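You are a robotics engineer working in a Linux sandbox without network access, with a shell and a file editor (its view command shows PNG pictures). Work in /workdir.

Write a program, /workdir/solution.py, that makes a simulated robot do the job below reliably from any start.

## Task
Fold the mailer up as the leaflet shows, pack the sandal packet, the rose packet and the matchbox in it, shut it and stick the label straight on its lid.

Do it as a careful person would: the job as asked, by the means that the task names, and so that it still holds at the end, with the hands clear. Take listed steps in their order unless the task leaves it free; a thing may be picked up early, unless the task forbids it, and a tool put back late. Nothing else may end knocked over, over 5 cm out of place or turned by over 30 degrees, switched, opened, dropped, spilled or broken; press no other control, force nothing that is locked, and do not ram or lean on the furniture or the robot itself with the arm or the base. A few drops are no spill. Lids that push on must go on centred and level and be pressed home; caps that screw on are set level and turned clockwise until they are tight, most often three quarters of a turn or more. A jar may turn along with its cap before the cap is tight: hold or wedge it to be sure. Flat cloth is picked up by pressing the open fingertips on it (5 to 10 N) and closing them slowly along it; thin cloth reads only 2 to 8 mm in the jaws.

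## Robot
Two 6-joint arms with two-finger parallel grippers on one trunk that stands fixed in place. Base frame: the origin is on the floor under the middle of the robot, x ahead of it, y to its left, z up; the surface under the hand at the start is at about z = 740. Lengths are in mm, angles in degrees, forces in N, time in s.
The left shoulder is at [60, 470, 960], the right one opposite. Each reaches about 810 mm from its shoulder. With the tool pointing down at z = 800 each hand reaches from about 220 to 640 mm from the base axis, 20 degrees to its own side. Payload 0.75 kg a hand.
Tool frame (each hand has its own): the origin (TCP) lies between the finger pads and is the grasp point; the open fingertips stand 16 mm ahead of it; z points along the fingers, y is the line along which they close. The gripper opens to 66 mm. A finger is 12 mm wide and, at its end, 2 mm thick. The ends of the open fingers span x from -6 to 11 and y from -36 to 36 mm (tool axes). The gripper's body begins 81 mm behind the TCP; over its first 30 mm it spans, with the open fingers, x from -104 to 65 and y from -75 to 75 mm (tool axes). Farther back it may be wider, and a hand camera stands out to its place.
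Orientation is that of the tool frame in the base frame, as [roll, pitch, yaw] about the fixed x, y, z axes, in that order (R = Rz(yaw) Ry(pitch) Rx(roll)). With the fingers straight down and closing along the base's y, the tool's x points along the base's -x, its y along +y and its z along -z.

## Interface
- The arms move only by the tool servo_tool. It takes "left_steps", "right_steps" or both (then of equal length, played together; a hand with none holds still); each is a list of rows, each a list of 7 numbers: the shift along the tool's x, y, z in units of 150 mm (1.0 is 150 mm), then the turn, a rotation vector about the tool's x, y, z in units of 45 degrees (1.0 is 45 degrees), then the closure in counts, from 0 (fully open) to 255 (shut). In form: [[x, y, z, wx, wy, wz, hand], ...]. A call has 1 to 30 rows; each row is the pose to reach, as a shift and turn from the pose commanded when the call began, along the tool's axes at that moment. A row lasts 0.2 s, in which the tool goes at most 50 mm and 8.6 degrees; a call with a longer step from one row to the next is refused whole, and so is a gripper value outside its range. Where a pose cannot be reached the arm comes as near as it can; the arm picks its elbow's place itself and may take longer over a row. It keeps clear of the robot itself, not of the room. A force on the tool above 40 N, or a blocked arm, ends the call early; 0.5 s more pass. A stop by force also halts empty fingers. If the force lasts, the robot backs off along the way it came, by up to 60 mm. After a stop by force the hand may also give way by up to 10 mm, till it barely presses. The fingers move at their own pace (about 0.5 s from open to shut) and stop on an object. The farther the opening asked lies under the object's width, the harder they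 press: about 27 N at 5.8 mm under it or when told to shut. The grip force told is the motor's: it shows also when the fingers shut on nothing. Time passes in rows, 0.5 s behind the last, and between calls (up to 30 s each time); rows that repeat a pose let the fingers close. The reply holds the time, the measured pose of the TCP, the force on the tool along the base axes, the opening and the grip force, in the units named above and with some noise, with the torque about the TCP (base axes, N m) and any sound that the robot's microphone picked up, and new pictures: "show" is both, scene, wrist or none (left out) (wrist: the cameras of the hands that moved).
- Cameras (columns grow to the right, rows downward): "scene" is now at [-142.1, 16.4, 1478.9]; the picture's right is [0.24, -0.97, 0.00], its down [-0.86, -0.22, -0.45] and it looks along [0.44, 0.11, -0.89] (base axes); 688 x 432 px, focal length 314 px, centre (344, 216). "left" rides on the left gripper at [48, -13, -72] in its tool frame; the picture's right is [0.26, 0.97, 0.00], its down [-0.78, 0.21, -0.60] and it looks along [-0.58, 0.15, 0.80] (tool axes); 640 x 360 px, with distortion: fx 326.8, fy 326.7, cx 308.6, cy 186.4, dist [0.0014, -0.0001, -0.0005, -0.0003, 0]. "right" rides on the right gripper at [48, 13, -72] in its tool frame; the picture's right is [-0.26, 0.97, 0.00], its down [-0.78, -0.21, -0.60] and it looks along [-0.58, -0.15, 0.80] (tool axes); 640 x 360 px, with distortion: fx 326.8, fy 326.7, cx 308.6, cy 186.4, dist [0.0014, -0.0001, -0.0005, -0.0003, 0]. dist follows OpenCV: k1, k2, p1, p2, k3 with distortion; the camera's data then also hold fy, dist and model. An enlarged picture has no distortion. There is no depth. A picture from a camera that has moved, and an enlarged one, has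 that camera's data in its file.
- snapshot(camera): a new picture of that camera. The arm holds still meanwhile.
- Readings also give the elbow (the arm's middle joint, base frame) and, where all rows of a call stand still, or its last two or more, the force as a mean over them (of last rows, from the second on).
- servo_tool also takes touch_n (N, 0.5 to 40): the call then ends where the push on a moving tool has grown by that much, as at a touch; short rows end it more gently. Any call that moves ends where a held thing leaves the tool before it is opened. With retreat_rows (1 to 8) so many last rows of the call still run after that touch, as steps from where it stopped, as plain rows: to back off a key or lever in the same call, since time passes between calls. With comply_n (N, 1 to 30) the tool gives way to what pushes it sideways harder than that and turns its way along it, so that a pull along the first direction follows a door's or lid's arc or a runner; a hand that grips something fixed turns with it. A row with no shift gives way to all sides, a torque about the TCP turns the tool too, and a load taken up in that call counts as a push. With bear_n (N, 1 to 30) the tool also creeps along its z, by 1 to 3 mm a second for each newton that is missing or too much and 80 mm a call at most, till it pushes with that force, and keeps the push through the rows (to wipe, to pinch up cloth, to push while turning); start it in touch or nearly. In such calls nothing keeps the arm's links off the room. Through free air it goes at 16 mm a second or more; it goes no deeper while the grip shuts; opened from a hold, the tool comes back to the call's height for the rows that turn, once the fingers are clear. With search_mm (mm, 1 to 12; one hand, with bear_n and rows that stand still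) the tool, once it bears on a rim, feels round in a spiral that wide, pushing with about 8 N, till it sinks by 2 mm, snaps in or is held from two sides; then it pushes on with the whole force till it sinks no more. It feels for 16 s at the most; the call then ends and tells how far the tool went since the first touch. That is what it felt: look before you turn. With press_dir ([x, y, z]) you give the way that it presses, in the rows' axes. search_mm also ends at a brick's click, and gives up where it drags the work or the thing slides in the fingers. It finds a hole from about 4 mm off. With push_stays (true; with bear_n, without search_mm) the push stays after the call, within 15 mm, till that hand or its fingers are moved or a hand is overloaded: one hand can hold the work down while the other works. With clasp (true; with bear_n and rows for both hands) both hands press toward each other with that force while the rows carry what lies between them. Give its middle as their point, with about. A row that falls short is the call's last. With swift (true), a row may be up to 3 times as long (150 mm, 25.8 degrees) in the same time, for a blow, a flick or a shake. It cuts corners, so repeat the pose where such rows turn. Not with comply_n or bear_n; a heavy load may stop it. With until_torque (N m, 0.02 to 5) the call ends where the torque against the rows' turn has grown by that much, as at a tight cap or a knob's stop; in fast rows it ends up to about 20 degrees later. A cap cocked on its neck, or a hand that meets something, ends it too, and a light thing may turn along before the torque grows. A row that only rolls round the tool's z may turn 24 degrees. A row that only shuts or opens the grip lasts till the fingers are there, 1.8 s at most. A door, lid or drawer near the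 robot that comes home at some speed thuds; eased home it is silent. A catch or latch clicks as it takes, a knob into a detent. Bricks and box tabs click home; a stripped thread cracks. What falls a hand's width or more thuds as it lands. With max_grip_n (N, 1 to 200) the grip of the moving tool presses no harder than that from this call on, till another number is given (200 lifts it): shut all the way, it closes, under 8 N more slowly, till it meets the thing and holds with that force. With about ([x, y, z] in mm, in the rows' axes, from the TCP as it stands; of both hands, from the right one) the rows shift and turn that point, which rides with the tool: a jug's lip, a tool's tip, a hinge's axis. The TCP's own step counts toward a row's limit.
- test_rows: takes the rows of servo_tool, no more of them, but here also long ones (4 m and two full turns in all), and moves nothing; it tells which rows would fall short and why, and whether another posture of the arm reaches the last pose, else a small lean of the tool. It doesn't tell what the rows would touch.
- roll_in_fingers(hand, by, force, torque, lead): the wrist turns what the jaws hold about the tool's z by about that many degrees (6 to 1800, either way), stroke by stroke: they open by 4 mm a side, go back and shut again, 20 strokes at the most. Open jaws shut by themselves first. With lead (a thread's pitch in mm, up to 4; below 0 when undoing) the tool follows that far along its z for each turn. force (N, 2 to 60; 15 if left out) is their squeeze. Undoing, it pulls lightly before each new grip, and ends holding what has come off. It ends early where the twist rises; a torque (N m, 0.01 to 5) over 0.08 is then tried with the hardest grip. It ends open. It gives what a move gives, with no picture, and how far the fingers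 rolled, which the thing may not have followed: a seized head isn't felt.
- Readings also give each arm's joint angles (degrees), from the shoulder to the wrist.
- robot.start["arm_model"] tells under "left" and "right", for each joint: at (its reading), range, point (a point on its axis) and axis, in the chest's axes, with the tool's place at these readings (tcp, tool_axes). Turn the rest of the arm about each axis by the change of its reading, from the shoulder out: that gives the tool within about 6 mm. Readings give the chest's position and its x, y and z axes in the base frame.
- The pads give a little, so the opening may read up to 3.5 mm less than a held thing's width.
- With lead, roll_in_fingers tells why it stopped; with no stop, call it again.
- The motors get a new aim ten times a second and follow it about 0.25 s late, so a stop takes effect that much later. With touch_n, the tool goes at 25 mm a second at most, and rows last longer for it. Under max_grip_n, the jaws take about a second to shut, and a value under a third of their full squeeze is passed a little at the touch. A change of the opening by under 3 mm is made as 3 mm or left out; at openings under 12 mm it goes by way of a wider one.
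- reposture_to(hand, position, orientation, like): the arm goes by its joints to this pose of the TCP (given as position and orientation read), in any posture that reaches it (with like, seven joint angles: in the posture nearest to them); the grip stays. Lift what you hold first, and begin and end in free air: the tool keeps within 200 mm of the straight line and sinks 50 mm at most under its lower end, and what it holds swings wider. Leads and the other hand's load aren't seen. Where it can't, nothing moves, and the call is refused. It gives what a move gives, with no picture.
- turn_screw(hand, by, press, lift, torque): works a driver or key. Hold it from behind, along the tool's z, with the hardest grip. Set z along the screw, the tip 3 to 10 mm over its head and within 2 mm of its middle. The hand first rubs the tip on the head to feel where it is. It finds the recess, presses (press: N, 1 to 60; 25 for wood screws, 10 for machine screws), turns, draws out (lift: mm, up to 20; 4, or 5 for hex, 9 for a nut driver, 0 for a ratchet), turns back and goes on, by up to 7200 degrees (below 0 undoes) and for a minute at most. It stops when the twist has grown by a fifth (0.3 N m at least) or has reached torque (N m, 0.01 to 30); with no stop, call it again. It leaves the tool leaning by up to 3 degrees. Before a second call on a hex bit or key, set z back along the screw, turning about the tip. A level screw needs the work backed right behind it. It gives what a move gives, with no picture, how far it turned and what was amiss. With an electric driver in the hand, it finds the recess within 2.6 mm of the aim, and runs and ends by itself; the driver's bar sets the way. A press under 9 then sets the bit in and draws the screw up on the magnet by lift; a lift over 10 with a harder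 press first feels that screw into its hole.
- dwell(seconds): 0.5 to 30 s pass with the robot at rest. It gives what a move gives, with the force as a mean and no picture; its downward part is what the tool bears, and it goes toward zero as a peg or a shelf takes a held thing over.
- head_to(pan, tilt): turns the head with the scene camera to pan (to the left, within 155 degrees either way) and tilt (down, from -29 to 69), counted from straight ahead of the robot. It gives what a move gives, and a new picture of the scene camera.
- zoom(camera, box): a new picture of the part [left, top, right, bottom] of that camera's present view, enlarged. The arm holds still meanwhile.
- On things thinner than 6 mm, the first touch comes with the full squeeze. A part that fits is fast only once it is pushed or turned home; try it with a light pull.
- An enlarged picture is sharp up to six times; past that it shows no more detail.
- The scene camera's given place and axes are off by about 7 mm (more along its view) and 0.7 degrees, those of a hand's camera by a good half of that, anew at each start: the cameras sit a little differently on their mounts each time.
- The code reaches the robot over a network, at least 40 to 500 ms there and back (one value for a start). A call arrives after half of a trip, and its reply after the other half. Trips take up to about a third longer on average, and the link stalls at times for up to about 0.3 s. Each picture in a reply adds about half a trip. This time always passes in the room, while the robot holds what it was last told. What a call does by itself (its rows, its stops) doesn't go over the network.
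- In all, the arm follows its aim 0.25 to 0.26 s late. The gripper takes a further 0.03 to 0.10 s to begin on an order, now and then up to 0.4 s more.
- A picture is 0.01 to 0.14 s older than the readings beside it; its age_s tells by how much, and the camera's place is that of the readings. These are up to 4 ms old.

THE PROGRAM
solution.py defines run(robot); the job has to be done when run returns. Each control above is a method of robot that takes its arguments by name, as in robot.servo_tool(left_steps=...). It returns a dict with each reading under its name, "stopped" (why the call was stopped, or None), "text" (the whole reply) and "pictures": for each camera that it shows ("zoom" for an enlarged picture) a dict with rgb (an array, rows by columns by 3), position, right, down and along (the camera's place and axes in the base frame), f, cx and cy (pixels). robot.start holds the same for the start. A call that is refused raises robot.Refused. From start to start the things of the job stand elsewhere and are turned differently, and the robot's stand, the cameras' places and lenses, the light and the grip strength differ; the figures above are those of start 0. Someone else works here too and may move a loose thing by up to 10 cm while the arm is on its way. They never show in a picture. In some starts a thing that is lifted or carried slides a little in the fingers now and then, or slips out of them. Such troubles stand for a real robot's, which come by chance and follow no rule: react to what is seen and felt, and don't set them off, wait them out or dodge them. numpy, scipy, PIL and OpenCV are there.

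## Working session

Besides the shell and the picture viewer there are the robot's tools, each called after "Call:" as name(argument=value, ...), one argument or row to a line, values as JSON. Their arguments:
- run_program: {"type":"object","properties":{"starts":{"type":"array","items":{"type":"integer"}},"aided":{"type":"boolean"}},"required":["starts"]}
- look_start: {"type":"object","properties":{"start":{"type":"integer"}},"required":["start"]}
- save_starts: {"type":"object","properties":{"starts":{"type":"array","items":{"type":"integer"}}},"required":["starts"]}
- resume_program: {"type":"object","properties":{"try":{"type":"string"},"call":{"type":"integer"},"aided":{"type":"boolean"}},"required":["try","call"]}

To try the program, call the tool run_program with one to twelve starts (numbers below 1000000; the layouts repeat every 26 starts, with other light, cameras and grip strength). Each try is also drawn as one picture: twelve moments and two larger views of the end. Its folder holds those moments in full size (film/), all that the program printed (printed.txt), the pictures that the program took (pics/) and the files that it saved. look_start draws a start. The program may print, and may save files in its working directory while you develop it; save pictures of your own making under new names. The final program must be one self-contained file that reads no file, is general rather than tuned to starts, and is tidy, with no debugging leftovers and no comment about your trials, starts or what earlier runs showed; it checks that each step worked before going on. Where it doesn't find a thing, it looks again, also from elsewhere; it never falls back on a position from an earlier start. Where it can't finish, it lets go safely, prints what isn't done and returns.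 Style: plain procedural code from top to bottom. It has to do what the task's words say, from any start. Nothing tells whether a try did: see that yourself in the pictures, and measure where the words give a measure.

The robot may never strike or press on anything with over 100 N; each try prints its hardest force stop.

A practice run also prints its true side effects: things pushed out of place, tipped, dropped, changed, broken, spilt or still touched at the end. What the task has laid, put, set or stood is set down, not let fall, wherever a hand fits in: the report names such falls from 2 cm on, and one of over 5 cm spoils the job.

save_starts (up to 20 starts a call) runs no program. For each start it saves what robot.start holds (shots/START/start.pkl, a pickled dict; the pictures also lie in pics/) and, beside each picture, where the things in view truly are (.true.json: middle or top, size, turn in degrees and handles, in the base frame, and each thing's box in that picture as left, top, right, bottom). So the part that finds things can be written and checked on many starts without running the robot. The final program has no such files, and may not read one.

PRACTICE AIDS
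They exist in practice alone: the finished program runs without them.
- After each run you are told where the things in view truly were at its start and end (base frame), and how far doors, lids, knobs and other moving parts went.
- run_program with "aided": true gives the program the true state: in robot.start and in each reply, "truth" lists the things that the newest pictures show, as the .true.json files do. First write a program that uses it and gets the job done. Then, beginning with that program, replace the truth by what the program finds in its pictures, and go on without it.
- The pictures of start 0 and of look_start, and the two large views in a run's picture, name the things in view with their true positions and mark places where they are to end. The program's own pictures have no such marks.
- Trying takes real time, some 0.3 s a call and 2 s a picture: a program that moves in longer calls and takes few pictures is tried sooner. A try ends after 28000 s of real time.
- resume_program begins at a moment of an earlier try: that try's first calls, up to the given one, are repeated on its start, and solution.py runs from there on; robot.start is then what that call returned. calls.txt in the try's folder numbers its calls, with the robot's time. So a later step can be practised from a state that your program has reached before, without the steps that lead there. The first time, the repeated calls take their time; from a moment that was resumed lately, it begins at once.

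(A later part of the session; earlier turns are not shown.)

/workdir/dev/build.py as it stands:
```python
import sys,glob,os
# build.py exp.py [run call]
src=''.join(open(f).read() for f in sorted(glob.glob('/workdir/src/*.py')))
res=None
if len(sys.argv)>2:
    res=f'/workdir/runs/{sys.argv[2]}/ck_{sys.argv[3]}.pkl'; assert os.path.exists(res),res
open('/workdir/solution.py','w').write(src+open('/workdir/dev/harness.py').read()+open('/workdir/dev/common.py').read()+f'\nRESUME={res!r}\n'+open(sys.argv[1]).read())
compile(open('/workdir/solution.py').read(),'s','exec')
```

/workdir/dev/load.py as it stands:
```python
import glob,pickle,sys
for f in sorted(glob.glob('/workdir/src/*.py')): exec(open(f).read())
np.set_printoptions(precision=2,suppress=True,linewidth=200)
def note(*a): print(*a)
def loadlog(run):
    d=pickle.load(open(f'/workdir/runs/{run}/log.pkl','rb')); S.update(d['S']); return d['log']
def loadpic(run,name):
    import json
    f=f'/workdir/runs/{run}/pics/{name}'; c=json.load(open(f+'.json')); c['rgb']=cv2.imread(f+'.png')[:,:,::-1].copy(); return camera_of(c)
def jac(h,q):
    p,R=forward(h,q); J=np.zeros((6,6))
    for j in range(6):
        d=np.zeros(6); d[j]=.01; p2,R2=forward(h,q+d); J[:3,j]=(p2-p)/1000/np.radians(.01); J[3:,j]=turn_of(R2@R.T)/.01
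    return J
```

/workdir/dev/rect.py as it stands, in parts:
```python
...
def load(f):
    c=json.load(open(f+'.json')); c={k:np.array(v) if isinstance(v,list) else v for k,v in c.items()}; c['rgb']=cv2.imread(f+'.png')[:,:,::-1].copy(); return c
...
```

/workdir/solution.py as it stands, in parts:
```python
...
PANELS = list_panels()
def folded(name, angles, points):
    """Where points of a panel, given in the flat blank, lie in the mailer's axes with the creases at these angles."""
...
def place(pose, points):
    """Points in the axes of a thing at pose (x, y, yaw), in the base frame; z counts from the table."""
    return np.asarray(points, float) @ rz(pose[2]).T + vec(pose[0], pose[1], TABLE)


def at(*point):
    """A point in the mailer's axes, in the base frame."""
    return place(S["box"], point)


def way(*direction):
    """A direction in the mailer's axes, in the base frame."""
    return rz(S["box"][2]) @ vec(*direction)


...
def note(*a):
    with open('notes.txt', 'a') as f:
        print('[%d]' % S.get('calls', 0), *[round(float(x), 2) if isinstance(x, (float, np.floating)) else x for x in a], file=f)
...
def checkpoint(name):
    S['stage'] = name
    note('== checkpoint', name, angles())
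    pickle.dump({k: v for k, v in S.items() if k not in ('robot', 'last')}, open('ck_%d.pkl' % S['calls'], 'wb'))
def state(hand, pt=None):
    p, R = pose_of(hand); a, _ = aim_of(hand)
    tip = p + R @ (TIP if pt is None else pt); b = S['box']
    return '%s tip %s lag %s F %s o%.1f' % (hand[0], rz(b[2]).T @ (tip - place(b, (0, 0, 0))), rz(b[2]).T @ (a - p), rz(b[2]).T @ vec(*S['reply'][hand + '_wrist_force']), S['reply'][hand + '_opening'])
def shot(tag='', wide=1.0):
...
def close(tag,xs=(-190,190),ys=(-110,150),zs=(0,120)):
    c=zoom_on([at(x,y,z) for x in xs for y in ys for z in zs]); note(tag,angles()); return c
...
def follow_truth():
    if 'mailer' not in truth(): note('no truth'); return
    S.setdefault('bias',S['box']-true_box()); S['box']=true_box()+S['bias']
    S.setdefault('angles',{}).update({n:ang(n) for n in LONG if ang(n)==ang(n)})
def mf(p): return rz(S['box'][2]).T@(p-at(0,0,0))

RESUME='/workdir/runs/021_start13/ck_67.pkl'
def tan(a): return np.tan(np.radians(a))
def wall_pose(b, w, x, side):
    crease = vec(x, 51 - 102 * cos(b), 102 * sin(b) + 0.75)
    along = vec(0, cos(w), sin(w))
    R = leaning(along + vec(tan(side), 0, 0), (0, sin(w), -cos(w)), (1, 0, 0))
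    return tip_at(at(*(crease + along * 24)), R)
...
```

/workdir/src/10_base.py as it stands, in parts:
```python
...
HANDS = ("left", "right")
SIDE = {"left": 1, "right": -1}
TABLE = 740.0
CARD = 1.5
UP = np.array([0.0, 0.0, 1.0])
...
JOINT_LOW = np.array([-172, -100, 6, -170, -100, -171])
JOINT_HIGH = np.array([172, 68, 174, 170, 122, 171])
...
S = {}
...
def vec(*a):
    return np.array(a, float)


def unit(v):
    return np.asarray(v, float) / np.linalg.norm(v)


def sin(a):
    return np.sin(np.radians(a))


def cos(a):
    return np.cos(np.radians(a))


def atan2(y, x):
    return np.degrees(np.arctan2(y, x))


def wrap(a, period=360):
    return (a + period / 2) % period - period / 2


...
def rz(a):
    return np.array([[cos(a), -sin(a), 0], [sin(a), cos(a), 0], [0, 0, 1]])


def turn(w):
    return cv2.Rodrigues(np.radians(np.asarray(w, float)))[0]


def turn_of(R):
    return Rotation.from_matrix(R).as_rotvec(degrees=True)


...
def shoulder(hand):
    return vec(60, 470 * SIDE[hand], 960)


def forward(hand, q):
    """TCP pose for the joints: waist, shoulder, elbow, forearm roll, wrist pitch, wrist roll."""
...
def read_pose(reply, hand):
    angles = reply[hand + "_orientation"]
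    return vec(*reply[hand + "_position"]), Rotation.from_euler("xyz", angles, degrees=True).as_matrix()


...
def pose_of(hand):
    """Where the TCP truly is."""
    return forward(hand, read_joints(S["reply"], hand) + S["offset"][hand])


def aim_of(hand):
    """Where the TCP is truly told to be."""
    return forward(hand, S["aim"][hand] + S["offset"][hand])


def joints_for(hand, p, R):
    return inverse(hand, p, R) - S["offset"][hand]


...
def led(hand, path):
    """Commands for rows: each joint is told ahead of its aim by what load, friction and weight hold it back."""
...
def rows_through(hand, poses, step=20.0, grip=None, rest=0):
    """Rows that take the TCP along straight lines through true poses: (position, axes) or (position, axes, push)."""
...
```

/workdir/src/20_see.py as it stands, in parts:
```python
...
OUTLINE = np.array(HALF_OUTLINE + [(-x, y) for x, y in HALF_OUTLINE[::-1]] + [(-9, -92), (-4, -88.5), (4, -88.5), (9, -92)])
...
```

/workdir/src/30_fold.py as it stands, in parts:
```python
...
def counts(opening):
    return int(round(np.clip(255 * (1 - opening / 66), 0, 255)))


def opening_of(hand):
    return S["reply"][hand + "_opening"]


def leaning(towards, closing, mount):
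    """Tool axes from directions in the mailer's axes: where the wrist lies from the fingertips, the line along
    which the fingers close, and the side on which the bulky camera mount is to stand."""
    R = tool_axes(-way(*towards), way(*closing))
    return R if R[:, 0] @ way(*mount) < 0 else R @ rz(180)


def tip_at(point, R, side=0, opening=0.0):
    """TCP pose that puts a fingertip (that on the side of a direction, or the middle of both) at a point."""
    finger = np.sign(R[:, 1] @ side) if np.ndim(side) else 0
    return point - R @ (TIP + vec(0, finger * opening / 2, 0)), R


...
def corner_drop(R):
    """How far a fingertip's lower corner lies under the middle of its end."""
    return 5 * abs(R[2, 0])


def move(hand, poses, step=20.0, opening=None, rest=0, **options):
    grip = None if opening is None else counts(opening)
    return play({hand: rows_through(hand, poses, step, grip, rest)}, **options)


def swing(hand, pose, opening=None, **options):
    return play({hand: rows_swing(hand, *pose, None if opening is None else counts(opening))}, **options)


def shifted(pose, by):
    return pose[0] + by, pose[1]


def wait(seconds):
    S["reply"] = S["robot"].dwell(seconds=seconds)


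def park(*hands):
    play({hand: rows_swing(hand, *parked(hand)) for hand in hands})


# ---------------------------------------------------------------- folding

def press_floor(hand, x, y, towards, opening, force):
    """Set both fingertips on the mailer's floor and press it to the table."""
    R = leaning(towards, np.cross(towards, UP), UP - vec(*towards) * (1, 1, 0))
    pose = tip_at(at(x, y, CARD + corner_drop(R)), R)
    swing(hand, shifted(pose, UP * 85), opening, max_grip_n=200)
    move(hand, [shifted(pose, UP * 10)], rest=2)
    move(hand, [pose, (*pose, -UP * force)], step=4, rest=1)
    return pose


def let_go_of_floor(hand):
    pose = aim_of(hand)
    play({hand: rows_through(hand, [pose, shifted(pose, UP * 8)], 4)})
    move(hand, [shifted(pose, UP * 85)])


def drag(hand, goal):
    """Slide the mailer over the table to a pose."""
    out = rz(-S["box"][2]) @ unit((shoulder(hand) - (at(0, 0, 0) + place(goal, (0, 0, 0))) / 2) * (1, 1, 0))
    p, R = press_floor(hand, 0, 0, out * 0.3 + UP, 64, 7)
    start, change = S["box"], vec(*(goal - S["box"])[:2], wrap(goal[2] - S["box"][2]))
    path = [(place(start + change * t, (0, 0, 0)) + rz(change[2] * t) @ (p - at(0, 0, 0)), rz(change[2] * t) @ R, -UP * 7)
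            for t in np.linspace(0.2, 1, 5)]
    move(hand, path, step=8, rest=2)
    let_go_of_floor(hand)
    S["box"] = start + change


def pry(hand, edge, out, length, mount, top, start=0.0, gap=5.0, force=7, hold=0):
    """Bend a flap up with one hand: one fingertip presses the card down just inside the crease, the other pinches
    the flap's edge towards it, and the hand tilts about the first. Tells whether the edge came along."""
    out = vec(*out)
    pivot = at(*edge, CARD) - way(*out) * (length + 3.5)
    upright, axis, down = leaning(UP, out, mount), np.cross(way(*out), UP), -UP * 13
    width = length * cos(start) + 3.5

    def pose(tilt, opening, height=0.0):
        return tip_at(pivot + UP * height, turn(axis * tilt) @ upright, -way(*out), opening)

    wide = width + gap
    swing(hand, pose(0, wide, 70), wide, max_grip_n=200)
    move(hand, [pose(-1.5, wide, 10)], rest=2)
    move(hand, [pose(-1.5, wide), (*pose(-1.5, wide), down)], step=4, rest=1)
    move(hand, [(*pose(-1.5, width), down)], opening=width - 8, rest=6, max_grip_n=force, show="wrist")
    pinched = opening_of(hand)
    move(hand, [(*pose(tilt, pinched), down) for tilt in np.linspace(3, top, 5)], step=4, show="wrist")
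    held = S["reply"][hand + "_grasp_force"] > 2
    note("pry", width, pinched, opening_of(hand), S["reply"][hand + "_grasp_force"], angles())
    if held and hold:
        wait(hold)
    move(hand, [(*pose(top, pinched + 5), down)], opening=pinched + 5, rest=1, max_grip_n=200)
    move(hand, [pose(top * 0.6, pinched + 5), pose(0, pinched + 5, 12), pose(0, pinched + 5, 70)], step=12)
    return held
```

View /workdir/view/a.png

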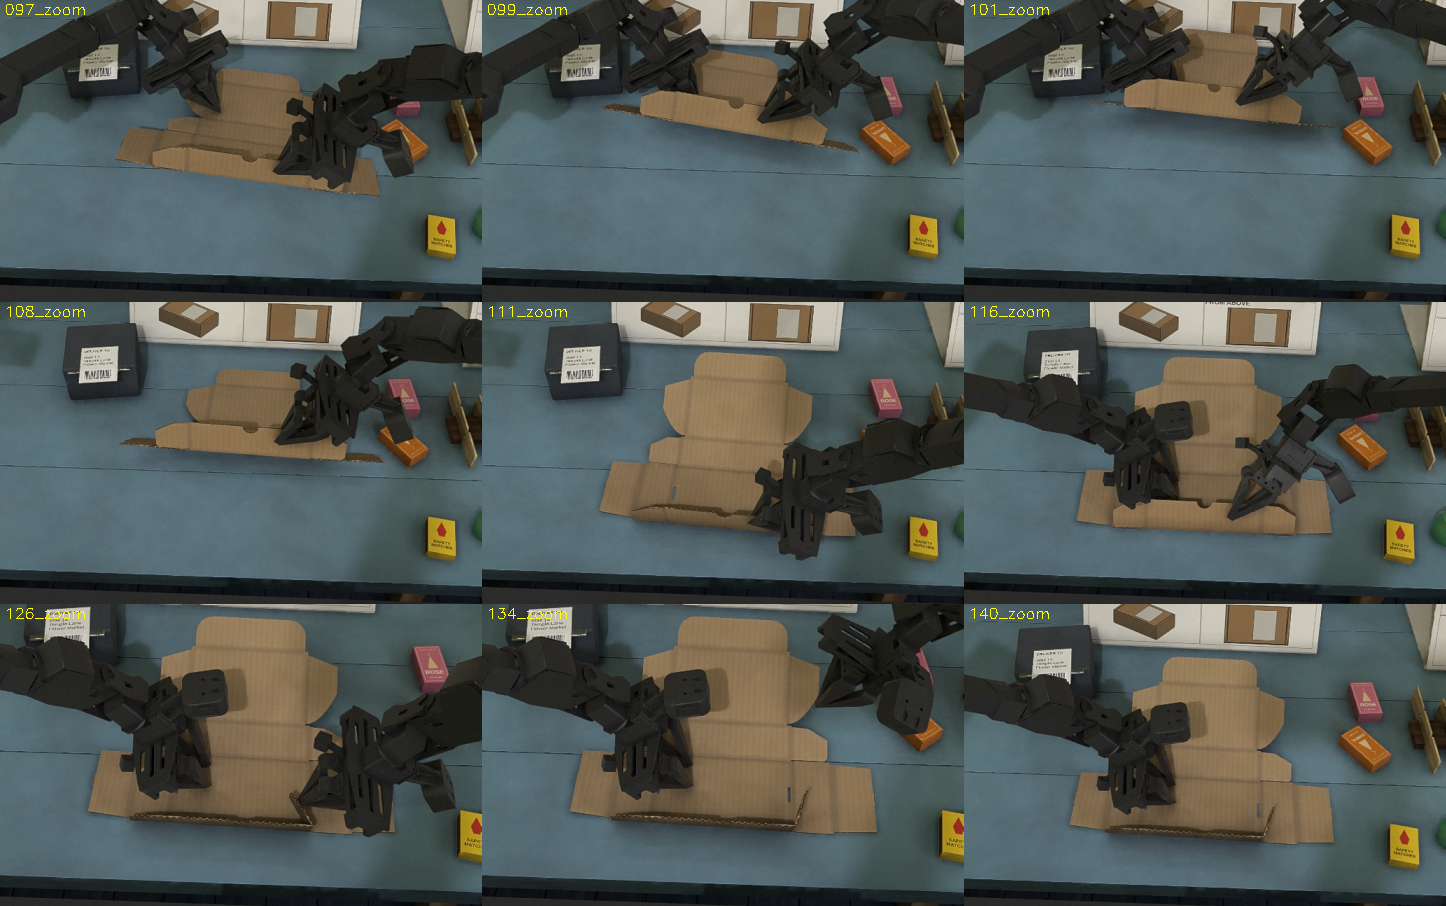

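```bash
cd /workdir && cat > dev/dry.py <<'EOF'
# dry.py : run the built solution.py against a perfect fake robot; report joint limits and clearances
import sys,pickle,builtins
src=open('/workdir/solution.py').read(); exec(src)
S.update(pickle.load(open(RESUME,'rb')))
if len(sys.argv)>1: S['box']=vec(*map(float,sys.argv[1:4])); S.pop('bias',None)
def spheres(hand,q,grip):
    p,R=forward(hand,q+S['offset'][hand]); o=66*(1-grip/255); L=[]
    for s in (1,-1):
        for t in (0.25,.5,.75,1): L.append(('finger',(1,s*(o/2+8*t),16-70*t),2+14*t))
        for y in (20,55):
            for z in (-85,-110): L.append(('bar',(0,s*y,z),22))
    L+=[('d405',(-82,0,-100),28),('cam',(50,-13*SIDE[hand],-78),14)]+[('body',(0,0,z),33) for z in (-130,-170,-200)]
    return [(n,p+R@vec(*c),r) for n,c,r in L]
def boxdist(c,lo,hi): return np.linalg.norm(np.maximum(0,np.maximum(vec(*lo)-c,c-vec(*hi))))
seen=set()
def warn(key,*a):
    import inspect
    st=[f'{f.function}:{f.lineno-src.count(chr(10),0,src.index("RESUME=")) if f.lineno>src.count(chr(10),0,src.index("RESUME=")) else f.lineno}' for f in inspect.stack()[2:] if f.function not in('<module>','move','swing')]
    k=(key,tuple(st))
    if k not in seen: seen.add(k); print('<'.join(st),key,*a)
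def play(rows,show='none',**o):
    rows={h:led(h,p) for h,p in rows.items()}; n=max(len(r) for r in rows.values()); worst={}
    def bad(key,v,*a):
        if key not in worst or v<worst[key][0]: worst[key]=(round(float(v),1),*a)
    for k in range(n):
        for h,path in rows.items():
            r=path[min(k,len(path)-1)]; q=r['command']
            a,b=forward(h,S['command'][h]),forward(h,q)
            if np.linalg.norm(a[0]-b[0])>49 or np.linalg.norm(turn_of(a[1].T@b[1]))>8.5: bad(h+' step',0,k)
            for name,v in r.items(): S[name][h]=v
            m=np.minimum(q-JOINT_LOW,JOINT_HIGH-q); m[2]=q[2]-20; m[4]=q[4]-6
            if m.min()<3: bad(h+' joint%d'%m.argmin(),m.min(),q.round(0))
        sp={h:spheres(h,S['aim'][h],S['grip'][h]) for h in HANDS}
        for n1,c1,r1 in sp['left']:
            for n2,c2,r2 in sp['right']:
                d=np.linalg.norm(c1-c2)-r1-r2
                if d<12: bad('hands',d,n1,n2)
        for h in rows:
            for n1,c,r in sp[h]:
                if n1!='finger' and c[2]-r<TABLE+10: bad(h+' table',c[2]-r-TABLE,n1)
                for nm,lo,hi in (('plate',(-200,-600,0),(190,600,830)),('pots',(255,-600,0),(405,-238,785)),('feeder',(340,170,0),(640,440,820)),('feeder2',(270,230,0),(640,440,820))):
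                    d=boxdist(c,lo,hi)-r
                    if d<3: bad(h+' '+nm,d,n1)
                if S.get('watch') and n1!='finger':
                    loc=mf(c)
                    for nm in S['watch']:
                        P=folded(nm,S['angles'],[(x,y,.75) for x,y in PANELS[nm][3]]); nrm=unit(np.cross(P[1]-P[0],P[-1]-P[0])); u=unit(P[1]-P[0]); v=np.cross(nrm,u)
                        e=-cv2.pointPolygonTest(np.c_[(P-P[0])@u,(P-P[0])@v].astype(np.float32),(float((loc-P[0])@u),float((loc-P[0])@v)),True)
                        d=np.hypot(max(e,0),(loc-P[0])@nrm)-r
                        if d<3: bad(h+' '+nm,d,n1)
    for k,v in worst.items(): warn(k,*v)
    fake()
def fake():
    r={'stopped':None}
    for h in HANDS:
        p,R=forward(h,S['aim'][h]); r.update({h+'_position':p,h+'_orientation':Rotation.from_matrix(R).as_euler('xyz',degrees=True),h+'_opening':66*(1-S['grip'][h]/255),h+'_grasp_force':9,h+'_wrist_force':[0,0,0]})
    S['reply']=r
for f in 'note close checkpoint follow_truth wait calibrate shot'.split(): globals()[f]=lambda *a,**k:None
def angles(r=None): return ''
S.setdefault('angles',{}); DRY=True
fake(); experiment(); print('dry run done')
EOF
python3 - <<'EOF'
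import re
s=open('/workdir/src/30_fold.py').read()
i=s.index('# ---------------------------------------------------------------- folding')
open('/workdir/src/25_hand.py','w').write(s[:i].rstrip()+'\n')
open('/workdir/src/30_fold.py','w').write('''

# ---------------------------------------------------------------- folding

def press(hand, x, y, R, opening, force):
    """Set the fingertips on the flat card and press it to the table."""
    pose = tip_at(at(x, y, CARD + corner_drop(R) + abs(R[2, 1]) * (opening / 2 + 1)), R)
    swing(hand, shifted(pose, UP * 85), opening, max_grip_n=200)
    move(hand, [shifted(pose, UP * 10)], rest=2)
    move(hand, [pose, (*pose, -UP * force)], step=4, rest=1)
    return pose


def press_floor(hand, x, y, towards, opening, force):
    return press(hand, x, y, leaning(towards, np.cross(towards, UP), UP - vec(*towards) * (1, 1, 0)), opening, force)


def let_go(hand):
    pose = aim_of(hand)
    play({hand: rows_through(hand, [pose, shifted(pose, UP * 8)], 4) })
    move(hand, [shifted(pose, UP * 85)])


def drag(hand, goal):
    """Slide the mailer over the table to a pose."""
    out = rz(-S["box"][2]) @ unit((shoulder(hand) - (at(0, 0, 0) + place(goal, (0, 0, 0))) / 2) * (1, 1, 0))
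    p, R = press_floor(hand, 0, 0, out * 0.3 + UP, 64, 5)
    start, change = S["box"], vec(*(goal - S["box"])[:2], wrap(goal[2] - S["box"][2]))

    def pose(change):
        return place(start + change, (0, 0, 0)) + rz(change[2]) @ (p - at(0, 0, 0)), rz(change[2]) @ R, -UP * 5

    move(hand, [pose(change * t) for t in np.linspace(0.2, 1, 5)], step=8, rest=2)
    (aimed, axes), (got, turned) = aim_of(hand), pose_of(hand)
    move(hand, [pose(change + vec(*(aimed - got)[:2], turn_of(axes @ turned.T)[2]))], step=4, rest=2)
    got, turned = pose_of(hand)
    move(hand, [(vec(*got[:2], p[2]), turned), (vec(*got[:2], p[2] + 8), turned)], step=4)
    move(hand, [(got + UP * 85, turned)])
    S["box"] = start + change


def pry(hand, edge, out, length, mount, top, start=0.0, gap=5.0, force=7, hold=0):
    """Bend a flap up with one hand: one fingertip presses the card down just inside the crease, the other pinches
    the flap's edge towards it, and the hand tilts about the first. Tells whether the edge came along."""
    out = vec(*out)
    pivot = at(*edge, CARD) - way(*out) * (length + 3.5)
    upright, axis, down = leaning(UP, out, mount), np.cross(way(*out), UP), -UP * 13
    width = length * cos(start) + 3.5

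    def pose(tilt, opening, height=0.0):
        return tip_at(pivot + UP * height, turn(axis * tilt) @ upright, -way(*out), opening)

    wide = width + gap
    swing(hand, pose(0, wide, 70), wide, max_grip_n=200)
    move(hand, [pose(-1.5, wide, 10)], rest=2)
    move(hand, [pose(-1.5, wide), (*pose(-1.5, wide), down)], step=4, rest=1)
    move(hand, [(*pose(-1.5, width), down)], opening=width - 8, rest=6, max_grip_n=force)
    pinched = opening_of(hand)
    move(hand, [(*pose(tilt, pinched), down) for tilt in np.linspace(3, top, 5)], step=4)
    held = S["reply"][hand + "_grasp_force"] > 2
    note("pry", width, pinched, opening_of(hand), S["reply"][hand + "_grasp_force"], angles())
    if held and hold:
        wait(hold)
    move(hand, [pose(top, pinched, 1)], step=8)
    move(hand, [pose(top, pinched + 5, 3)], opening=pinched + 5, rest=1, max_grip_n=200)
    move(hand, [pose(top * 0.6, pinched + 5, 6), pose(0, pinched + 5, 16), pose(0, pinched + 5, 70)], step=12)
    return held


def front_wall_grasp(floor, wall, lean=31):
    """The right hand's pose for holding the front wall, with the floor rolled up about the back crease by an angle
    and the wall pointing at another angle, counted from the lid's way upward."""
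    crease = vec(40, 51 - 102 * cos(floor), 102 * sin(floor) + CARD / 2)
    along = vec(0, cos(wall), sin(wall))
    R = leaning(along + vec(tan(lean), 0, 0), (0, sin(wall), -cos(wall)), (1, 0, 0))
    return tip_at(at(*(crease + along * 24)), R)


def raise_front_wall():
    """With the floor held down, lift the front wall's edge on a finger pad till it stands, and take hold of it."""
    R, inward = leaning((0.6, -0.1, 1), (0, 1, 0), (1, 0, 0)), way(0, 1, 0)

    def pose(angle, back=0):
        return tip_at(at(38, -51.75 - 48 * cos(angle) - back, max(48 * sin(angle) - 12, 1 + corner_drop(R))), R, -inward, 66)

    start = S["angles"]["front"]
    swing("right", shifted(pose(start, 7), UP * 70), 66, max_grip_n=200)
    move("right", [shifted(pose(start, 7), UP * 10), pose(start, 7)], step=10, rest=1)
    move("right", [pose(start)] + [(*pose(a), inward * 2.5) for a in np.linspace(start, 85, 13)], step=5, rest=1)
    p, R = front_wall_grasp(0, 95)
    play({"right": [(joints_for("right", p + inward * o / 2, R), counts(o), np.zeros(3))
                    for o in (66, 60, 50, 40, 30, 20, 10, 0, 0, 0)]})


def crease_back_wall():
    """With the lid held flat, roll the floor over it by the front wall, and back again."""
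    def pose(floor, push):
        return (*front_wall_grasp(floor, 95 - floor / 4, 31 + floor / 14),
                way(0, cos(floor), -sin(floor)) * push + way(0, sin(floor), cos(floor)) * push * min(1, floor / 80))

    press("left", -65, 150, leaning((-0.6, 0.15, 1), (1, 0, 0), (0, 1, 0)), 0, 14)
    for b0, b1 in ((0, 45), (45, 90), (90, 123)):
        move("right", [pose(b, 2) for b in np.linspace(b0, b1, 7)[1:]], step=10, rest=1)
        note(state("right")); close(b1, zs=(0, 200))
    wait(8)
    move("right", [pose(b, 0) for b in np.linspace(115, 72, 5)], step=10, rest=1)
    let_go("left")
    park("left")
    close('left gone', zs=(0, 200))
    move("right", [pose(b, 0) for b in np.linspace(65, 0, 8)], step=10, rest=1)


def crease_front_wall():
    """With the floor held down, bend the front wall well past upright, and let go of it."""
    move("right", [(*front_wall_grasp(0, w), way(0, sin(w), -cos(w)) * (95 - w) / 10) for w in np.linspace(90, 45, 6)], step=6, rest=1)
    note(state("right"), angles())
    wait(8)
    move("right", [front_wall_grasp(0, w) for w in np.linspace(60, 100, 4)], step=8)
    move("right", [front_wall_grasp(0, 100)], opening=25, rest=2)
    move("right", [shifted(front_wall_grasp(0, 100), way(30, -8, 70))])


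def fold_ear(hand, end):
    """Sweep an ear in with the shut fingers, well past square, so that it stays in."""
    s, wall = -SIDE[hand], "front" if end < 0 else "back"
    ear = hand + " " + wall + " ear"
    R = leaning((0.8 * s, 0, 1), (0, 1, 0), (s, 0, 0))

    def pose(angle, lift=0):
        return tip_at(at(*folded(ear, {wall: 78, ear: angle}, (s * 113, end * 68, -4))) + UP * lift, R)

    swing(hand, pose(-40, 90), 0)
    move(hand, [pose(-40, 30), pose(-40)], step=12, rest=1)
    move(hand, [pose(a) for a in np.linspace(-20, 132, 11)], step=8, rest=2)
    note(state(hand)); close('ear')
    wait(6)
    move(hand, [pose(a) for a in np.linspace(110, 55, 4)] + [shifted(pose(55, 70), way(s * 40, 0, 0))], step=12)
''')
s=open('/workdir/src/10_base.py').read()
s=s.replace('def atan2(y, x):','def tan(a):\n    return np.tan(np.radians(a))\n\n\ndef atan2(y, x):')
open('/workdir/src/10_base.py','w').write(s)
EOF
cat > dev/e8.py <<'EOF'
def experiment():
    S['angles'].update(front=16)
    drag('right',vec(350,10,-90)); park('right'); close('dragged'); follow_truth(); note(S['box']); checkpoint('placed')
    pry('right',(40,-99),(0,-1,0),48,(-1,0,0),20); follow_truth()
    pry('right',(40,-99),(0,-1,0),48,(-1,0,0),28,start=8,force=9,hold=3); follow_truth(); note(S['box']); checkpoint('front pried')
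    press_floor('left', -40, 22, (-0.7, 0, 1), 36, 14)
    raise_front_wall(); let_go('left'); follow_truth(); checkpoint('grasped')
    crease_back_wall(); close('down', zs=(0, 200)); follow_truth(); checkpoint('rolled')
    S['angles'].update(front=80,back=75); S['watch']=['lid','tuck','left wing','right wing']
    press_floor('left', -40, 0, (-0.7, -0.1, 1), 24, 14)
    crease_front_wall(); follow_truth(); checkpoint('walls')
    fold_ear('right', -1); fold_ear('right', 1); park('right'); close('ears', zs=(0, 200)); checkpoint('ears')
EOF
python3 dev/build.py dev/e8.py 019_start13 24 && python3 dev/dry.py
```

```text
raise_front_wall:719<experiment:8 hands 8.8 d405 d405
raise_front_wall:720<experiment:8 right plate 2.6 bar
press:641<crease_back_wall:733<experiment:9 left feeder -22.0 bar
press:642<crease_back_wall:733<experiment:9 left feeder -22.0 bar
let_go:652<crease_back_wall:739<experiment:9 left feeder -22.0 bar
let_go:653<crease_back_wall:739<experiment:9 left feeder -14.2 bar
crease_front_wall:747<experiment:12 right right wing -21.7 bar
crease_front_wall:747<experiment:12 right lid -5.7 bar
crease_front_wall:750<experiment:12 right lid -5.6 bar
crease_front_wall:750<experiment:12 right right wing -19.8 bar
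fold_ear:765<experiment:13 right pots -19.5 d405
fold_ear:766<experiment:13 right pots -20.9 d405
fold_ear:769<experiment:13 right pots -12.4 d405
fold_ear:765<experiment:13 right right wing -5.1 cam
fold_ear:766<experiment:13 right right wing -5.9 bar
dry run done
```

```bash
cd /workdir && python3 - <<'EOF'
import json,glob,numpy as np,cv2
im=np.full((1000,1400,3),255,np.uint8)
def px(x,y): return (int(700-y*1.3),int(1000-(x-100)*1.3))
names={}
for s in range(26):
    T={}
    for f in glob.glob(f'shots/{s}/pics/*.true.json')+glob.glob(f'shots/{s}/*.true.json'):
        d=json.load(open(f)); d=d if isinstance(d,list) else d.get('things',d)
        for t in d: T[t['name']]=t
    for n,t in T.items():
        if n.startswith('mailer ') or 'goal' in n: continue
        names.setdefault(n,t)
        c=t.get('centre') or t.get('top'); 
        if c is None or 'size' not in t: continue
        sz=t['size']; a=np.radians(t.get('yaw',0)); R=np.array([[np.cos(a),-np.sin(a)],[np.sin(a),np.cos(a)]])
        col={'label':(200,0,0),'mailer':(0,120,200),'matchbox':(0,200,200),'rose packet':(200,0,200),'sandal packet':(0,100,255)}.get(n,(0,140,0))
        P=np.array([(-1,-1),(1,-1),(1,1),(-1,1)])*np.array(sz[:2])/2
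        if n=='label':
            Q=np.array([(-60,-15),(60,-15),(60,103),(-60,103)]); cv2.polylines(im,[np.array([px(*p) for p in Q@R.T+c[:2]])],True,(90,90,90),1)
        if n=='mailer': cv2.circle(im,px(*c[:2]),3,col,-1); continue
        cv2.polylines(im,[np.array([px(*p) for p in P@R.T+c[:2]])],True,col,1)
for x in range(200,801,100): cv2.line(im,px(x,-530),px(x,530),(220,220,220),1); cv2.putText(im,str(x),px(x,530),0,.5,(0,0,0),1)
for y in range(-500,501,100): cv2.line(im,px(150,y),px(800,y),(220,220,220),1); cv2.putText(im,str(y),px(150,y),0,.5,(0,0,0),1)
exec(open('dev/load.py').read())
cv2.polylines(im,[np.array([px(*p[:2]) for p in place((350,10,-90),np.c_[OUTLINE,OUTLINE[:,0]*0])])],True,(0,0,255),2)
cv2.imwrite('view/a.png',im)
for n,t in names.items(): print(n,{k:v for k,v in t.items() if k in('size','centre')})
EOF
```

```text
mailer {'centre': [388.0, -16.0, 741.0], 'size': [171.0, 102.0, 2.0]}
sandal packet {'centre': [306.0, -178.0, 752.0], 'size': [38.0, 70.0, 22.0]}
rose packet {'centre': [537.0, -114.0, 753.0], 'size': [38.0, 70.0, 22.0]}
matchbox {'centre': [643.0, -188.0, 748.0], 'size': [37.0, 56.0, 17.0]}
label {'centre': [423.0, 334.0, 815.0], 'size': [60.0, 80.0, 0.0]}
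green pot {'centre': [330.0, -310.0, 762.0], 'size': [44.0, 44.0, 44.0]}
long divider {'centre': [465.0, -309.0, 761.0], 'size': [155.0, 3.0, 34.0]}
short divider {'centre': [465.0, -345.0, 761.0], 'size': [102.0, 3.0, 34.0]}
label feeder {'centre': [432.0, 274.0, 777.0], 'size': [120.0, 118.0, 75.0]}
purple pot {'centre': [280.0, -386.0, 762.0], 'size': [44.0, 44.0, 44.0]}
red pot {'centre': [280.0, -512.0, 762.0], 'size': [44.0, 44.0, 44.0]}
gift box {'centre': [465.0, -590.0, 777.0], 'size': [174.0, 121.0, 75.0]}
```

View /workdir/view/a.png

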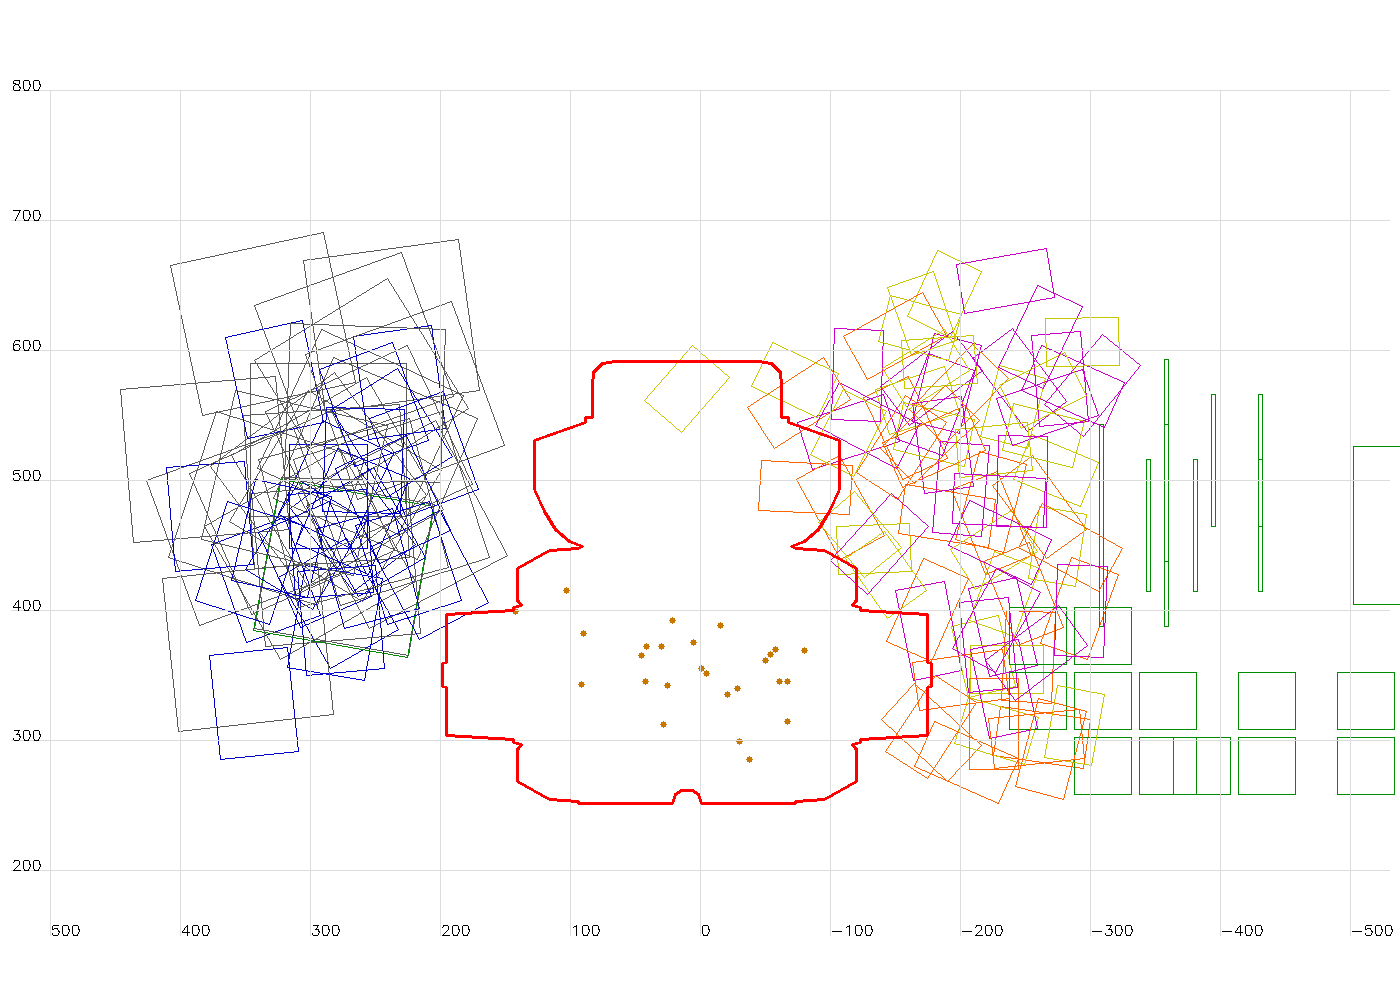

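```bash
cd /workdir && python3 - <<'EOF'
s=open('/workdir/src/30_fold.py').read()
i=s.index('def front_wall_grasp')
s=s[:i]+'''def front_wall_grasp(floor, wall, lean=31):
    """The left hand's pose for holding the front wall, with the floor rolled up about the back crease by an angle
    and the wall pointing at another angle, counted from the lid's way upward."""
    crease = vec(-35, 51 - 102 * cos(floor), 102 * sin(floor) + CARD / 2)
    along = vec(0, cos(wall), sin(wall))
    R = leaning(along - vec(tan(lean), 0, 0), (0, sin(wall), -cos(wall)), (-1, 0, 0))
    return tip_at(at(*(crease + along * 24)), R)


def raise_front_wall():
    """With the floor held down, lift the front wall's edge on a finger pad till it stands, and take hold of it."""
    R, inward = leaning((-0.6, -0.05, 1), (0, 1, 0), (-1, 0, 0)), way(0, 1, 0)

    def pose(angle, back=0):
        return tip_at(at(-33, -51.75 - 48 * cos(angle) - back, max(48 * sin(angle) - 12, 1 + corner_drop(R))), R, -inward, 66)

    start = S["angles"]["front"]
    swing("left", shifted(pose(start, 7), UP * 70), 66, max_grip_n=200)
    move("left", [shifted(pose(start, 7), UP * 10), pose(start, 7)], step=10, rest=1)
    move("left", [pose(start)] + [(*pose(a), inward * 2.5) for a in np.linspace(start, 85, 13)], step=5, rest=1)
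    p, R = front_wall_grasp(0, 95)
    play({"left": [(joints_for("left", p + inward * o / 2, R), counts(o), np.zeros(3))
                   for o in (66, 60, 50, 40, 30, 20, 10, 0, 0, 0)]})


def crease_back_wall():
    """With the lid held flat, roll the floor over it by the front wall, and back again."""
    def pose(floor, push):
        return (*front_wall_grasp(floor, 95 - floor / 4, 31 + floor / 14),
                way(0, cos(floor), -sin(floor)) * push + way(0, sin(floor), cos(floor)) * push * min(1, floor / 80))

    press("right", 62, 178, leaning((0.6, 0.05, 1), (1, 0, 0), (0, 1, 0)), 0, 14)
    for b0, b1 in ((0, 45), (45, 90), (90, 123)):
        move("left", [pose(b, 2) for b in np.linspace(b0, b1, 7)[1:]], step=10, rest=1)
        note(state("left")); close(b1, zs=(0, 200))
    wait(8)
    move("left", [pose(b, 0) for b in np.linspace(115, 72, 5)], step=10, rest=1)
    let_go("right")
    park("right")
    close('holder gone', zs=(0, 200))
    move("left", [pose(b, 0) for b in np.linspace(65, 0, 8)], step=10, rest=1)


def crease_front_wall():
    """With the floor held down, push the front wall well past upright with the nearer finger."""
    R, inward = leaning((-0.6, 0, 1), (0, 1, 0), (-1, 0, 0)), way(0, 1, 0)

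    def pose(angle, push=0):
        return (*tip_at(at(-35, -52 - 34 * cos(angle), 34 * sin(angle)), R, -inward, 40), way(0, sin(angle), cos(angle)) * push)

    move("left", [aim_of("left")], opening=40, rest=2)
    move("left", [pose(a, (a - 80) / 14) for a in np.linspace(85, 130, 6)], step=6, rest=1)
    note(state("left"), angles())
    wait(8)
    move("left", [pose(a) for a in np.linspace(115, 55, 4)] + [shifted(pose(55), way(-30, 0, 70))], step=10)


def fold_ear(hand, end):
    """Sweep an ear in with the shut fingers, well past square, so that it stays in."""
    s, wall = -SIDE[hand], "front" if end < 0 else "back"
    ear = hand + " " + wall + " ear"
    R = leaning((0.8 * s, 0, 1), (0, 1, 0), (-s, 0, 0)) if end < 0 else leaning((0.6 * s, -0.1, 1), (1, 0, 0), (0, -1, 0))

    def pose(angle, lift=0):
        return tip_at(at(*folded(ear, {wall: 78, ear: angle}, (s * 113, end * 68, -4))) + UP * lift, R)

    swing(hand, shifted(pose(-40, 80), way(s * 40, 0, 0)), 0)
    move(hand, [shifted(pose(-40, 30), way(s * 20, 0, 0)), pose(-40)], step=12, rest=1)
    move(hand, [pose(a) for a in np.linspace(-20, 132, 11)], step=8, rest=2)
    note(state(hand)); close('ear')
    wait(6)
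    move(hand, [pose(a) for a in np.linspace(110, 55, 4)] + [shifted(pose(55, 70), way(s * 40, 0, 0))], step=12)
'''
open('/workdir/src/30_fold.py','w').write(s)
EOF
cat > dev/e8.py <<'EOF'
def experiment():
    S['angles'].update(front=16)
    drag('left',vec(350,-15,-90)); park('left'); close('dragged'); follow_truth(); note(S['box']); checkpoint('placed')
    pry('left',(-35,-99),(0,-1,0),48,(1,0,0),20); follow_truth()
    pry('left',(-35,-99),(0,-1,0),48,(1,0,0),28,start=8,force=9,hold=3); follow_truth(); note(S['box']); checkpoint('front pried')
    swing('left',shifted(aim_of('left'),way(-60,0,40)))
    press_floor('right', 45, 22, (0.7, 0, 1), 36, 14)
    raise_front_wall(); let_go('right'); follow_truth(); checkpoint('grasped')
    crease_back_wall(); close('down', zs=(0, 200)); follow_truth(); checkpoint('rolled')
    S['angles'].update(front=80,back=75); S['watch']=['lid','tuck','left wing','right wing']
    press_floor('right', 45, -5, (0.7, -0.1, 1), 24, 14)
    crease_front_wall(); follow_truth(); checkpoint('walls')
    fold_ear('left', -1); fold_ear('left', 1); park('left'); close('ears', zs=(0, 200)); checkpoint('ears')
EOF
python3 dev/build.py dev/e8.py 019_start13 24 && python3 dev/dry.py
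```

```text
raise_front_wall:721<experiment:9 left feeder 1.3 d405
raise_front_wall:723<experiment:9 left feeder -4.7 d405
crease_front_wall:753<experiment:13 left feeder -10.0 d405
crease_front_wall:756<experiment:13 left feeder -7.4 d405
fold_ear:770<experiment:14 left feeder -2.1 bar
fold_ear:768<experiment:14 left joint5 -8.6 [-35.  26. 103. -38.  36. 180.]
fold_ear:769<experiment:14 left joint5 -9.6 [-36.  27. 103. -40.  34. 181.]
fold_ear:769<experiment:14 left feeder -22.0 bar
fold_ear:769<experiment:14 left left wing -0.8 bar
fold_ear:770<experiment:14 left joint5 -9.9 [-47.  35. 103. -47.  23. 181.]
fold_ear:770<experiment:14 left left wing -2.2 cam
fold_ear:773<experiment:14 left joint5 -10.0 [-39.  19. 113. -42.  31. 181.]
fold_ear:773<experiment:14 left feeder -22.0 bar
park:632<experiment:14 left joint5 -6.3 [-38.  19. 113. -41.  32. 177.]
dry run done
```

```bash
cd /workdir && python3 - <<'EOF'
s=open('/workdir/src/30_fold.py').read()
i=s.index('def fold_ear')
s=s[:i]+'''def fold_ears(hand):
    """Sweep both ears of a side in with the open fingers, well past square, so that they stay in."""
    s = -SIDE[hand]
    R = leaning((0.47 * s, 0, 1), (0, 1, 0), (-s, 0, 0))

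    def pose(end, angle, lift=0):
        reach = vec(31 * cos(angle) + 7 * sin(angle), -31 * sin(angle) + 3 * cos(angle))
        return tip_at(at(s * (83.3 + reach[0]), end * (55 + reach[1]), 19 + lift), R, way(0, end, 0), 66)

    swing(hand, shifted(pose(1, -25, 50), way(s * 70, 0, 0)), 66, max_grip_n=200)
    move(hand, [shifted(pose(1, -25), way(s * 40, 0, 0)), pose(1, -25)], step=12, rest=1)
    note(state(hand), angles())
    move(hand, [pose(1, a) for a in np.linspace(-10, 125, 10)], step=8, rest=2)
    note(state(hand)); close('ear')
    move(hand, [shifted(pose(1, 90), way(s * 60, 0, 0)), shifted(pose(1, 90, 40), way(s * 65, 0, 0)),
                shifted(pose(-1, -25, 40), way(s * 40, 0, 0)), shifted(pose(-1, -25), way(s * 40, 0, 0)), pose(-1, -25)], step=12, rest=1)
    note(state(hand), angles())
    both = tip_at(at(s * 72, 0, 19), R)
    move(hand, [pose(-1, a) for a in np.linspace(-10, 70, 7)] + [both], step=8, rest=2)
    note(state(hand)); close('ears')
    wait(8)
    move(hand, [shifted(both, way(s * 45, 0, 0)), shifted(both, way(s * 70, 0, 70))], step=12)


def raise_side(hand):
    """Lift the side's pried end on a finger pad and push its outer wall up against the ears."""
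    s = -SIDE[hand]
    R, inward = leaning((0.45 * s, -0.2, 1), (1, 0, 0), (0, 1, 0)), way(-s, 0, 0)

    def pose(x, z):
        return tip_at(at(s * x, -24, z + corner_drop(R)), R, -inward, 66)

    swing(hand, pose(198, 70), 66, max_grip_n=200)
    move(hand, [pose(198, 10), pose(196, 1.5)], step=10, rest=1)
    for path in ([(186, 1), (180, 4), (172, 14)], [(160, 30), (145, 44)], [(128, 50), (108, 46)], [(95, 40), (84, 38)]):
        move(hand, [(*pose(x, z), inward * 1.5) for x, z in path], step=6, rest=1)
        note(state(hand)); close('side', xs=(0, 190), ys=(-70, 70))
    wait(5)
    move(hand, [pose(110, 40), pose(135, 45), pose(145, 100)], step=12)


def roll_side(hand):
    """Roll the side's inner wall over the ears with one finger while the other backs the outer wall, and squeeze."""
    s = -SIDE[hand]
    R, inward = leaning((0, -0.25, 1), (1, 0, 0), (0, 1, 0)), way(-s, 0, 0)

    def pose(x, z, opening=36):
        return tip_at(at(s * x, -5, z), R, -inward, opening)

    swing(hand, pose(175, 105), 36, max_grip_n=200)
    move(hand, [pose(175, 66)], step=12)
    for path in ([(130, 68)], [(100, 66)], [(87, 58)], [(87, 42)], [(87, 24)]):
        move(hand, [pose(x, z) for x, z in path], step=6, rest=1)
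        note(state(hand)); close('roll', xs=(0, 190), ys=(-70, 70))
    for opening in (20, 6, 0):
        move(hand, [pose(87, 22, max(opening, 7))], opening=opening, rest=3)
        note(state(hand)); close('squeeze', xs=(0, 190), ys=(-70, 70))
    move(hand, [pose(97, 22, 30)], opening=30, rest=3)
    move(hand, [pose(97, 110, 30)])
'''
open('/workdir/src/30_fold.py','w').write(s)
EOF
cat > dev/e8.py <<'EOF'
def experiment():
    S['angles'].update(front=16)
    drag('left',vec(350,-15,-90)); park('left'); close('dragged'); follow_truth(); note(S['box']); checkpoint('placed')
    pry('left',(-35,-99),(0,-1,0),48,(1,0,0),20); follow_truth()
    pry('left',(-35,-99),(0,-1,0),48,(1,0,0),28,start=8,force=9,hold=3); follow_truth(); note(S['box']); checkpoint('front pried')
    swing('left',shifted(aim_of('left'),way(-60,0,40)))
    press_floor('right', 45, 22, (0.7, 0, 1), 36, 14)
    raise_front_wall(); let_go('right'); follow_truth(); checkpoint('grasped')
    crease_back_wall(); close('down', zs=(0, 200)); follow_truth(); checkpoint('rolled')
    S['angles'].update(front=80,back=75); S['watch']=['lid','tuck','left wing','right wing']
    press_floor('right', 45, -5, (0.7, -0.1, 1), 24, 14)
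    crease_front_wall(); let_go('right'); park('right'); follow_truth(); checkpoint('walls')
    if not 'DRY' in globals(): return
    press_floor('left', -50, 0, (-0.7, -0.05, 1), 30, 14)
    fold_ears('right'); checkpoint('ears')
    pry('right',(185,-24),(1,0,0),47,(0,1,0),28,force=8,hold=3); checkpoint('side pried')
    raise_side('right'); checkpoint('side up')
    roll_side('right'); park('right'); close('end', zs=(0, 200)); 
EOF
python3 dev/build.py dev/e8.py 019_start13 24 && python3 dev/dry.py
```

```text
raise_front_wall:721<experiment:9 left feeder 1.3 d405
raise_front_wall:723<experiment:9 left feeder -4.7 d405
crease_front_wall:753<experiment:13 left feeder -10.0 d405
crease_front_wall:756<experiment:13 left feeder -7.4 d405
press:642<press_floor:647<experiment:15 left left wing 0.8 bar
fold_ears:777<experiment:16 right right wing 1.4 bar
pry:691<experiment:17 right right wing -7.9 d405
pry:691<experiment:17 right lid 0.9 d405
pry:696<experiment:17 right lid 1.0 d405
pry:696<experiment:17 right right wing -7.8 d405
pry:697<experiment:17 right right wing -6.8 d405
pry:698<experiment:17 right right wing -6.1 d405
raise_side:792<experiment:18 right pots -10.0 finger
raise_side:794<experiment:18 right pots -6.7 finger
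dry run done
```

```bash
cd /workdir && sed -i "s/pry('right',(185,-24),(1,0,0),47,(0,1,0)/pry('right',(185,-22),(1,0,0),47,(0,-1,0)/; /DRY/d" dev/e8.py && python3 dev/build.py dev/e8.py 019_start13 24 && python3 dev/dry.py | grep -v feeder
```

```text
press:642<press_floor:647<experiment:14 left left wing 0.8 bar
fold_ears:777<experiment:15 right right wing 1.4 bar
raise_side:792<experiment:17 right pots -10.0 finger
raise_side:794<experiment:17 right pots -6.7 finger
dry run done
```

Call:
resume_program(
  try="019_start13",
  call=24,
  aided=true,
)

```text
start 13: the program ran to its end; ended at 364 s after 118 calls; force stops 0; side effects: order is still touched; picture: runs/023_start13/film.png
truly, at the start (base frame, mm): mailer middle [345.0, -61.0, 741.0], turned -97.0 degrees; sandal packet middle [479.0, -261.0, 751.0], turned 126.0 degrees; mailer inside top [349.0, -62.0, 742.0], turned -97.0 degrees; rose packet middle [578.0, -277.0, 751.0], turned -85.0 degrees; matchbox middle [311.0, -288.0, 748.0], turned -100.0 degrees; label middle [575.0, 231.0, 815.0], turned -82.0 degrees; mailer right inner wall middle [326.0, -222.0, 741.0], turned to 0.0 degrees (shut 90.0, open 0.0); mailer right wall top middle [329.0, -197.0, 741.0], turned to -0.0 degrees (shut 90.0, open 0.0); mailer right outer wall middle [332.0, -170.0, 741.0], turned to -0.0 degrees (shut 90.0, open 0.0); mailer right back ear middle [405.0, -174.0, 741.0], turned to 0.0 degrees (shut 90.0, open 0.0); green pot middle [330.0, -360.0, 762.0], turned -90.0 degrees; mailer right front ear middle [260.0, -157.0, 741.0], turned to -0.0 degrees (shut 90.0, open 0.0); mailer right lid wing middle [483.0, -173.0, 741.0], turned to 0.0 degrees (shut 90.0, open 0.0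); mailer back wall middle [419.0, -70.0, 741.0], turned to -0.0 degrees (shut 90.0, open 0.0); mailer front wall middle [271.0, -52.0, 741.0], turned to 0.0 degrees (shut 90.0, open 0.0); mailer left front ear middle [284.0, 52.0, 741.0], turned to -0.0 degrees (shut 90.0, open 0.0)
truly, at the end (base frame, mm): mailer middle [387.0, 55.0, 741.0], turned -105.0 degrees; sandal packet middle [479.0, -261.0, 751.0], turned 126.0 degrees; mailer inside top [391.0, 54.0, 742.0], turned -105.0 degrees; rose packet middle [578.0, -277.0, 751.0], turned -85.0 degrees; matchbox middle [311.0, -288.0, 748.0], turned -100.0 degrees; label middle [575.0, 231.0, 815.0], turned -82.0 degrees; mailer front wall middle [324.0, 72.0, 760.0], turned to 52.8 degrees (shut 90.0, open 0.0); mailer right front ear middle [317.0, -19.0, 771.0], turned to 71.7 degrees (shut 90.0, open 0.0); mailer back wall middle [447.0, 39.0, 762.0], turned to 62.2 degrees (shut 90.0, open 0.0); mailer right back ear middle [405.0, -43.0, 771.0], turned to 72.5 degrees (shut 90.0, open 0.0); mailer right outer wall middle [358.0, -51.0, 742.0], turned to 1.8 degrees (shut 90.0, open 0.0); mailer right wall top middle [352.0, -76.0, 743.0], turned to 0.2 degrees (shut 90.0, open 0.0); mailer lid middle [481.0, 30.0, 827.0], turned to -0.4 degrees (shut 90.0, open 0.0); mailer right inner wall middle [345.0, -100.0, 748.0], turned to 12.1 degrees (shut 90.0, open 0.0); mailer left outer wall middle [416.0, 161.0, 741.0], turned to 0.0 degrees (shut 90.0, open 0.0); mailer right lid wing middle [457.0, -62.0, 829.0], turned to -0.2 degrees (shut 90.0, open 0.0)
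truly, parts that move: mailer right inner wall turns from 90 (shut) to 0 (open) degrees: 0 at the start, 0 to 28.4 on the way, 12.1 at the end; mailer right wall top turns from 90 (shut) to 0 (open) degrees: -0 at the start, -0 to 10.3 on the way, 0.2 at the end; mailer right outer wall turns from 90 (shut) to 0 (open) degrees: -0 at the start, -0.6 to 15.8 on the way, 1.8 at the end; mailer right back ear turns from 90 (shut) to 0 (open) degrees: 0 at the start, 0 to 124.2 on the way, 72.5 at the end; mailer right front ear turns from 90 (shut) to 0 (open) degrees: -0 at the start, -7.8 to 123.4 on the way, 71.7 at the end; mailer right lid wing turns from 90 (shut) to 0 (open) degrees: 0 at the start, -3.8 to 0.2 on the way, -0.2 at the end; mailer back wall turns from 90 (shut) to 0 (open) degrees: -0 at the start, -0 to 89.3 on the way, 62.2 at the end; mailer front wall turns from 90 (shut) to 0 (open) degrees: 0 at the start, -6.2 to 94.9 on the way, 52.8 at the end
```

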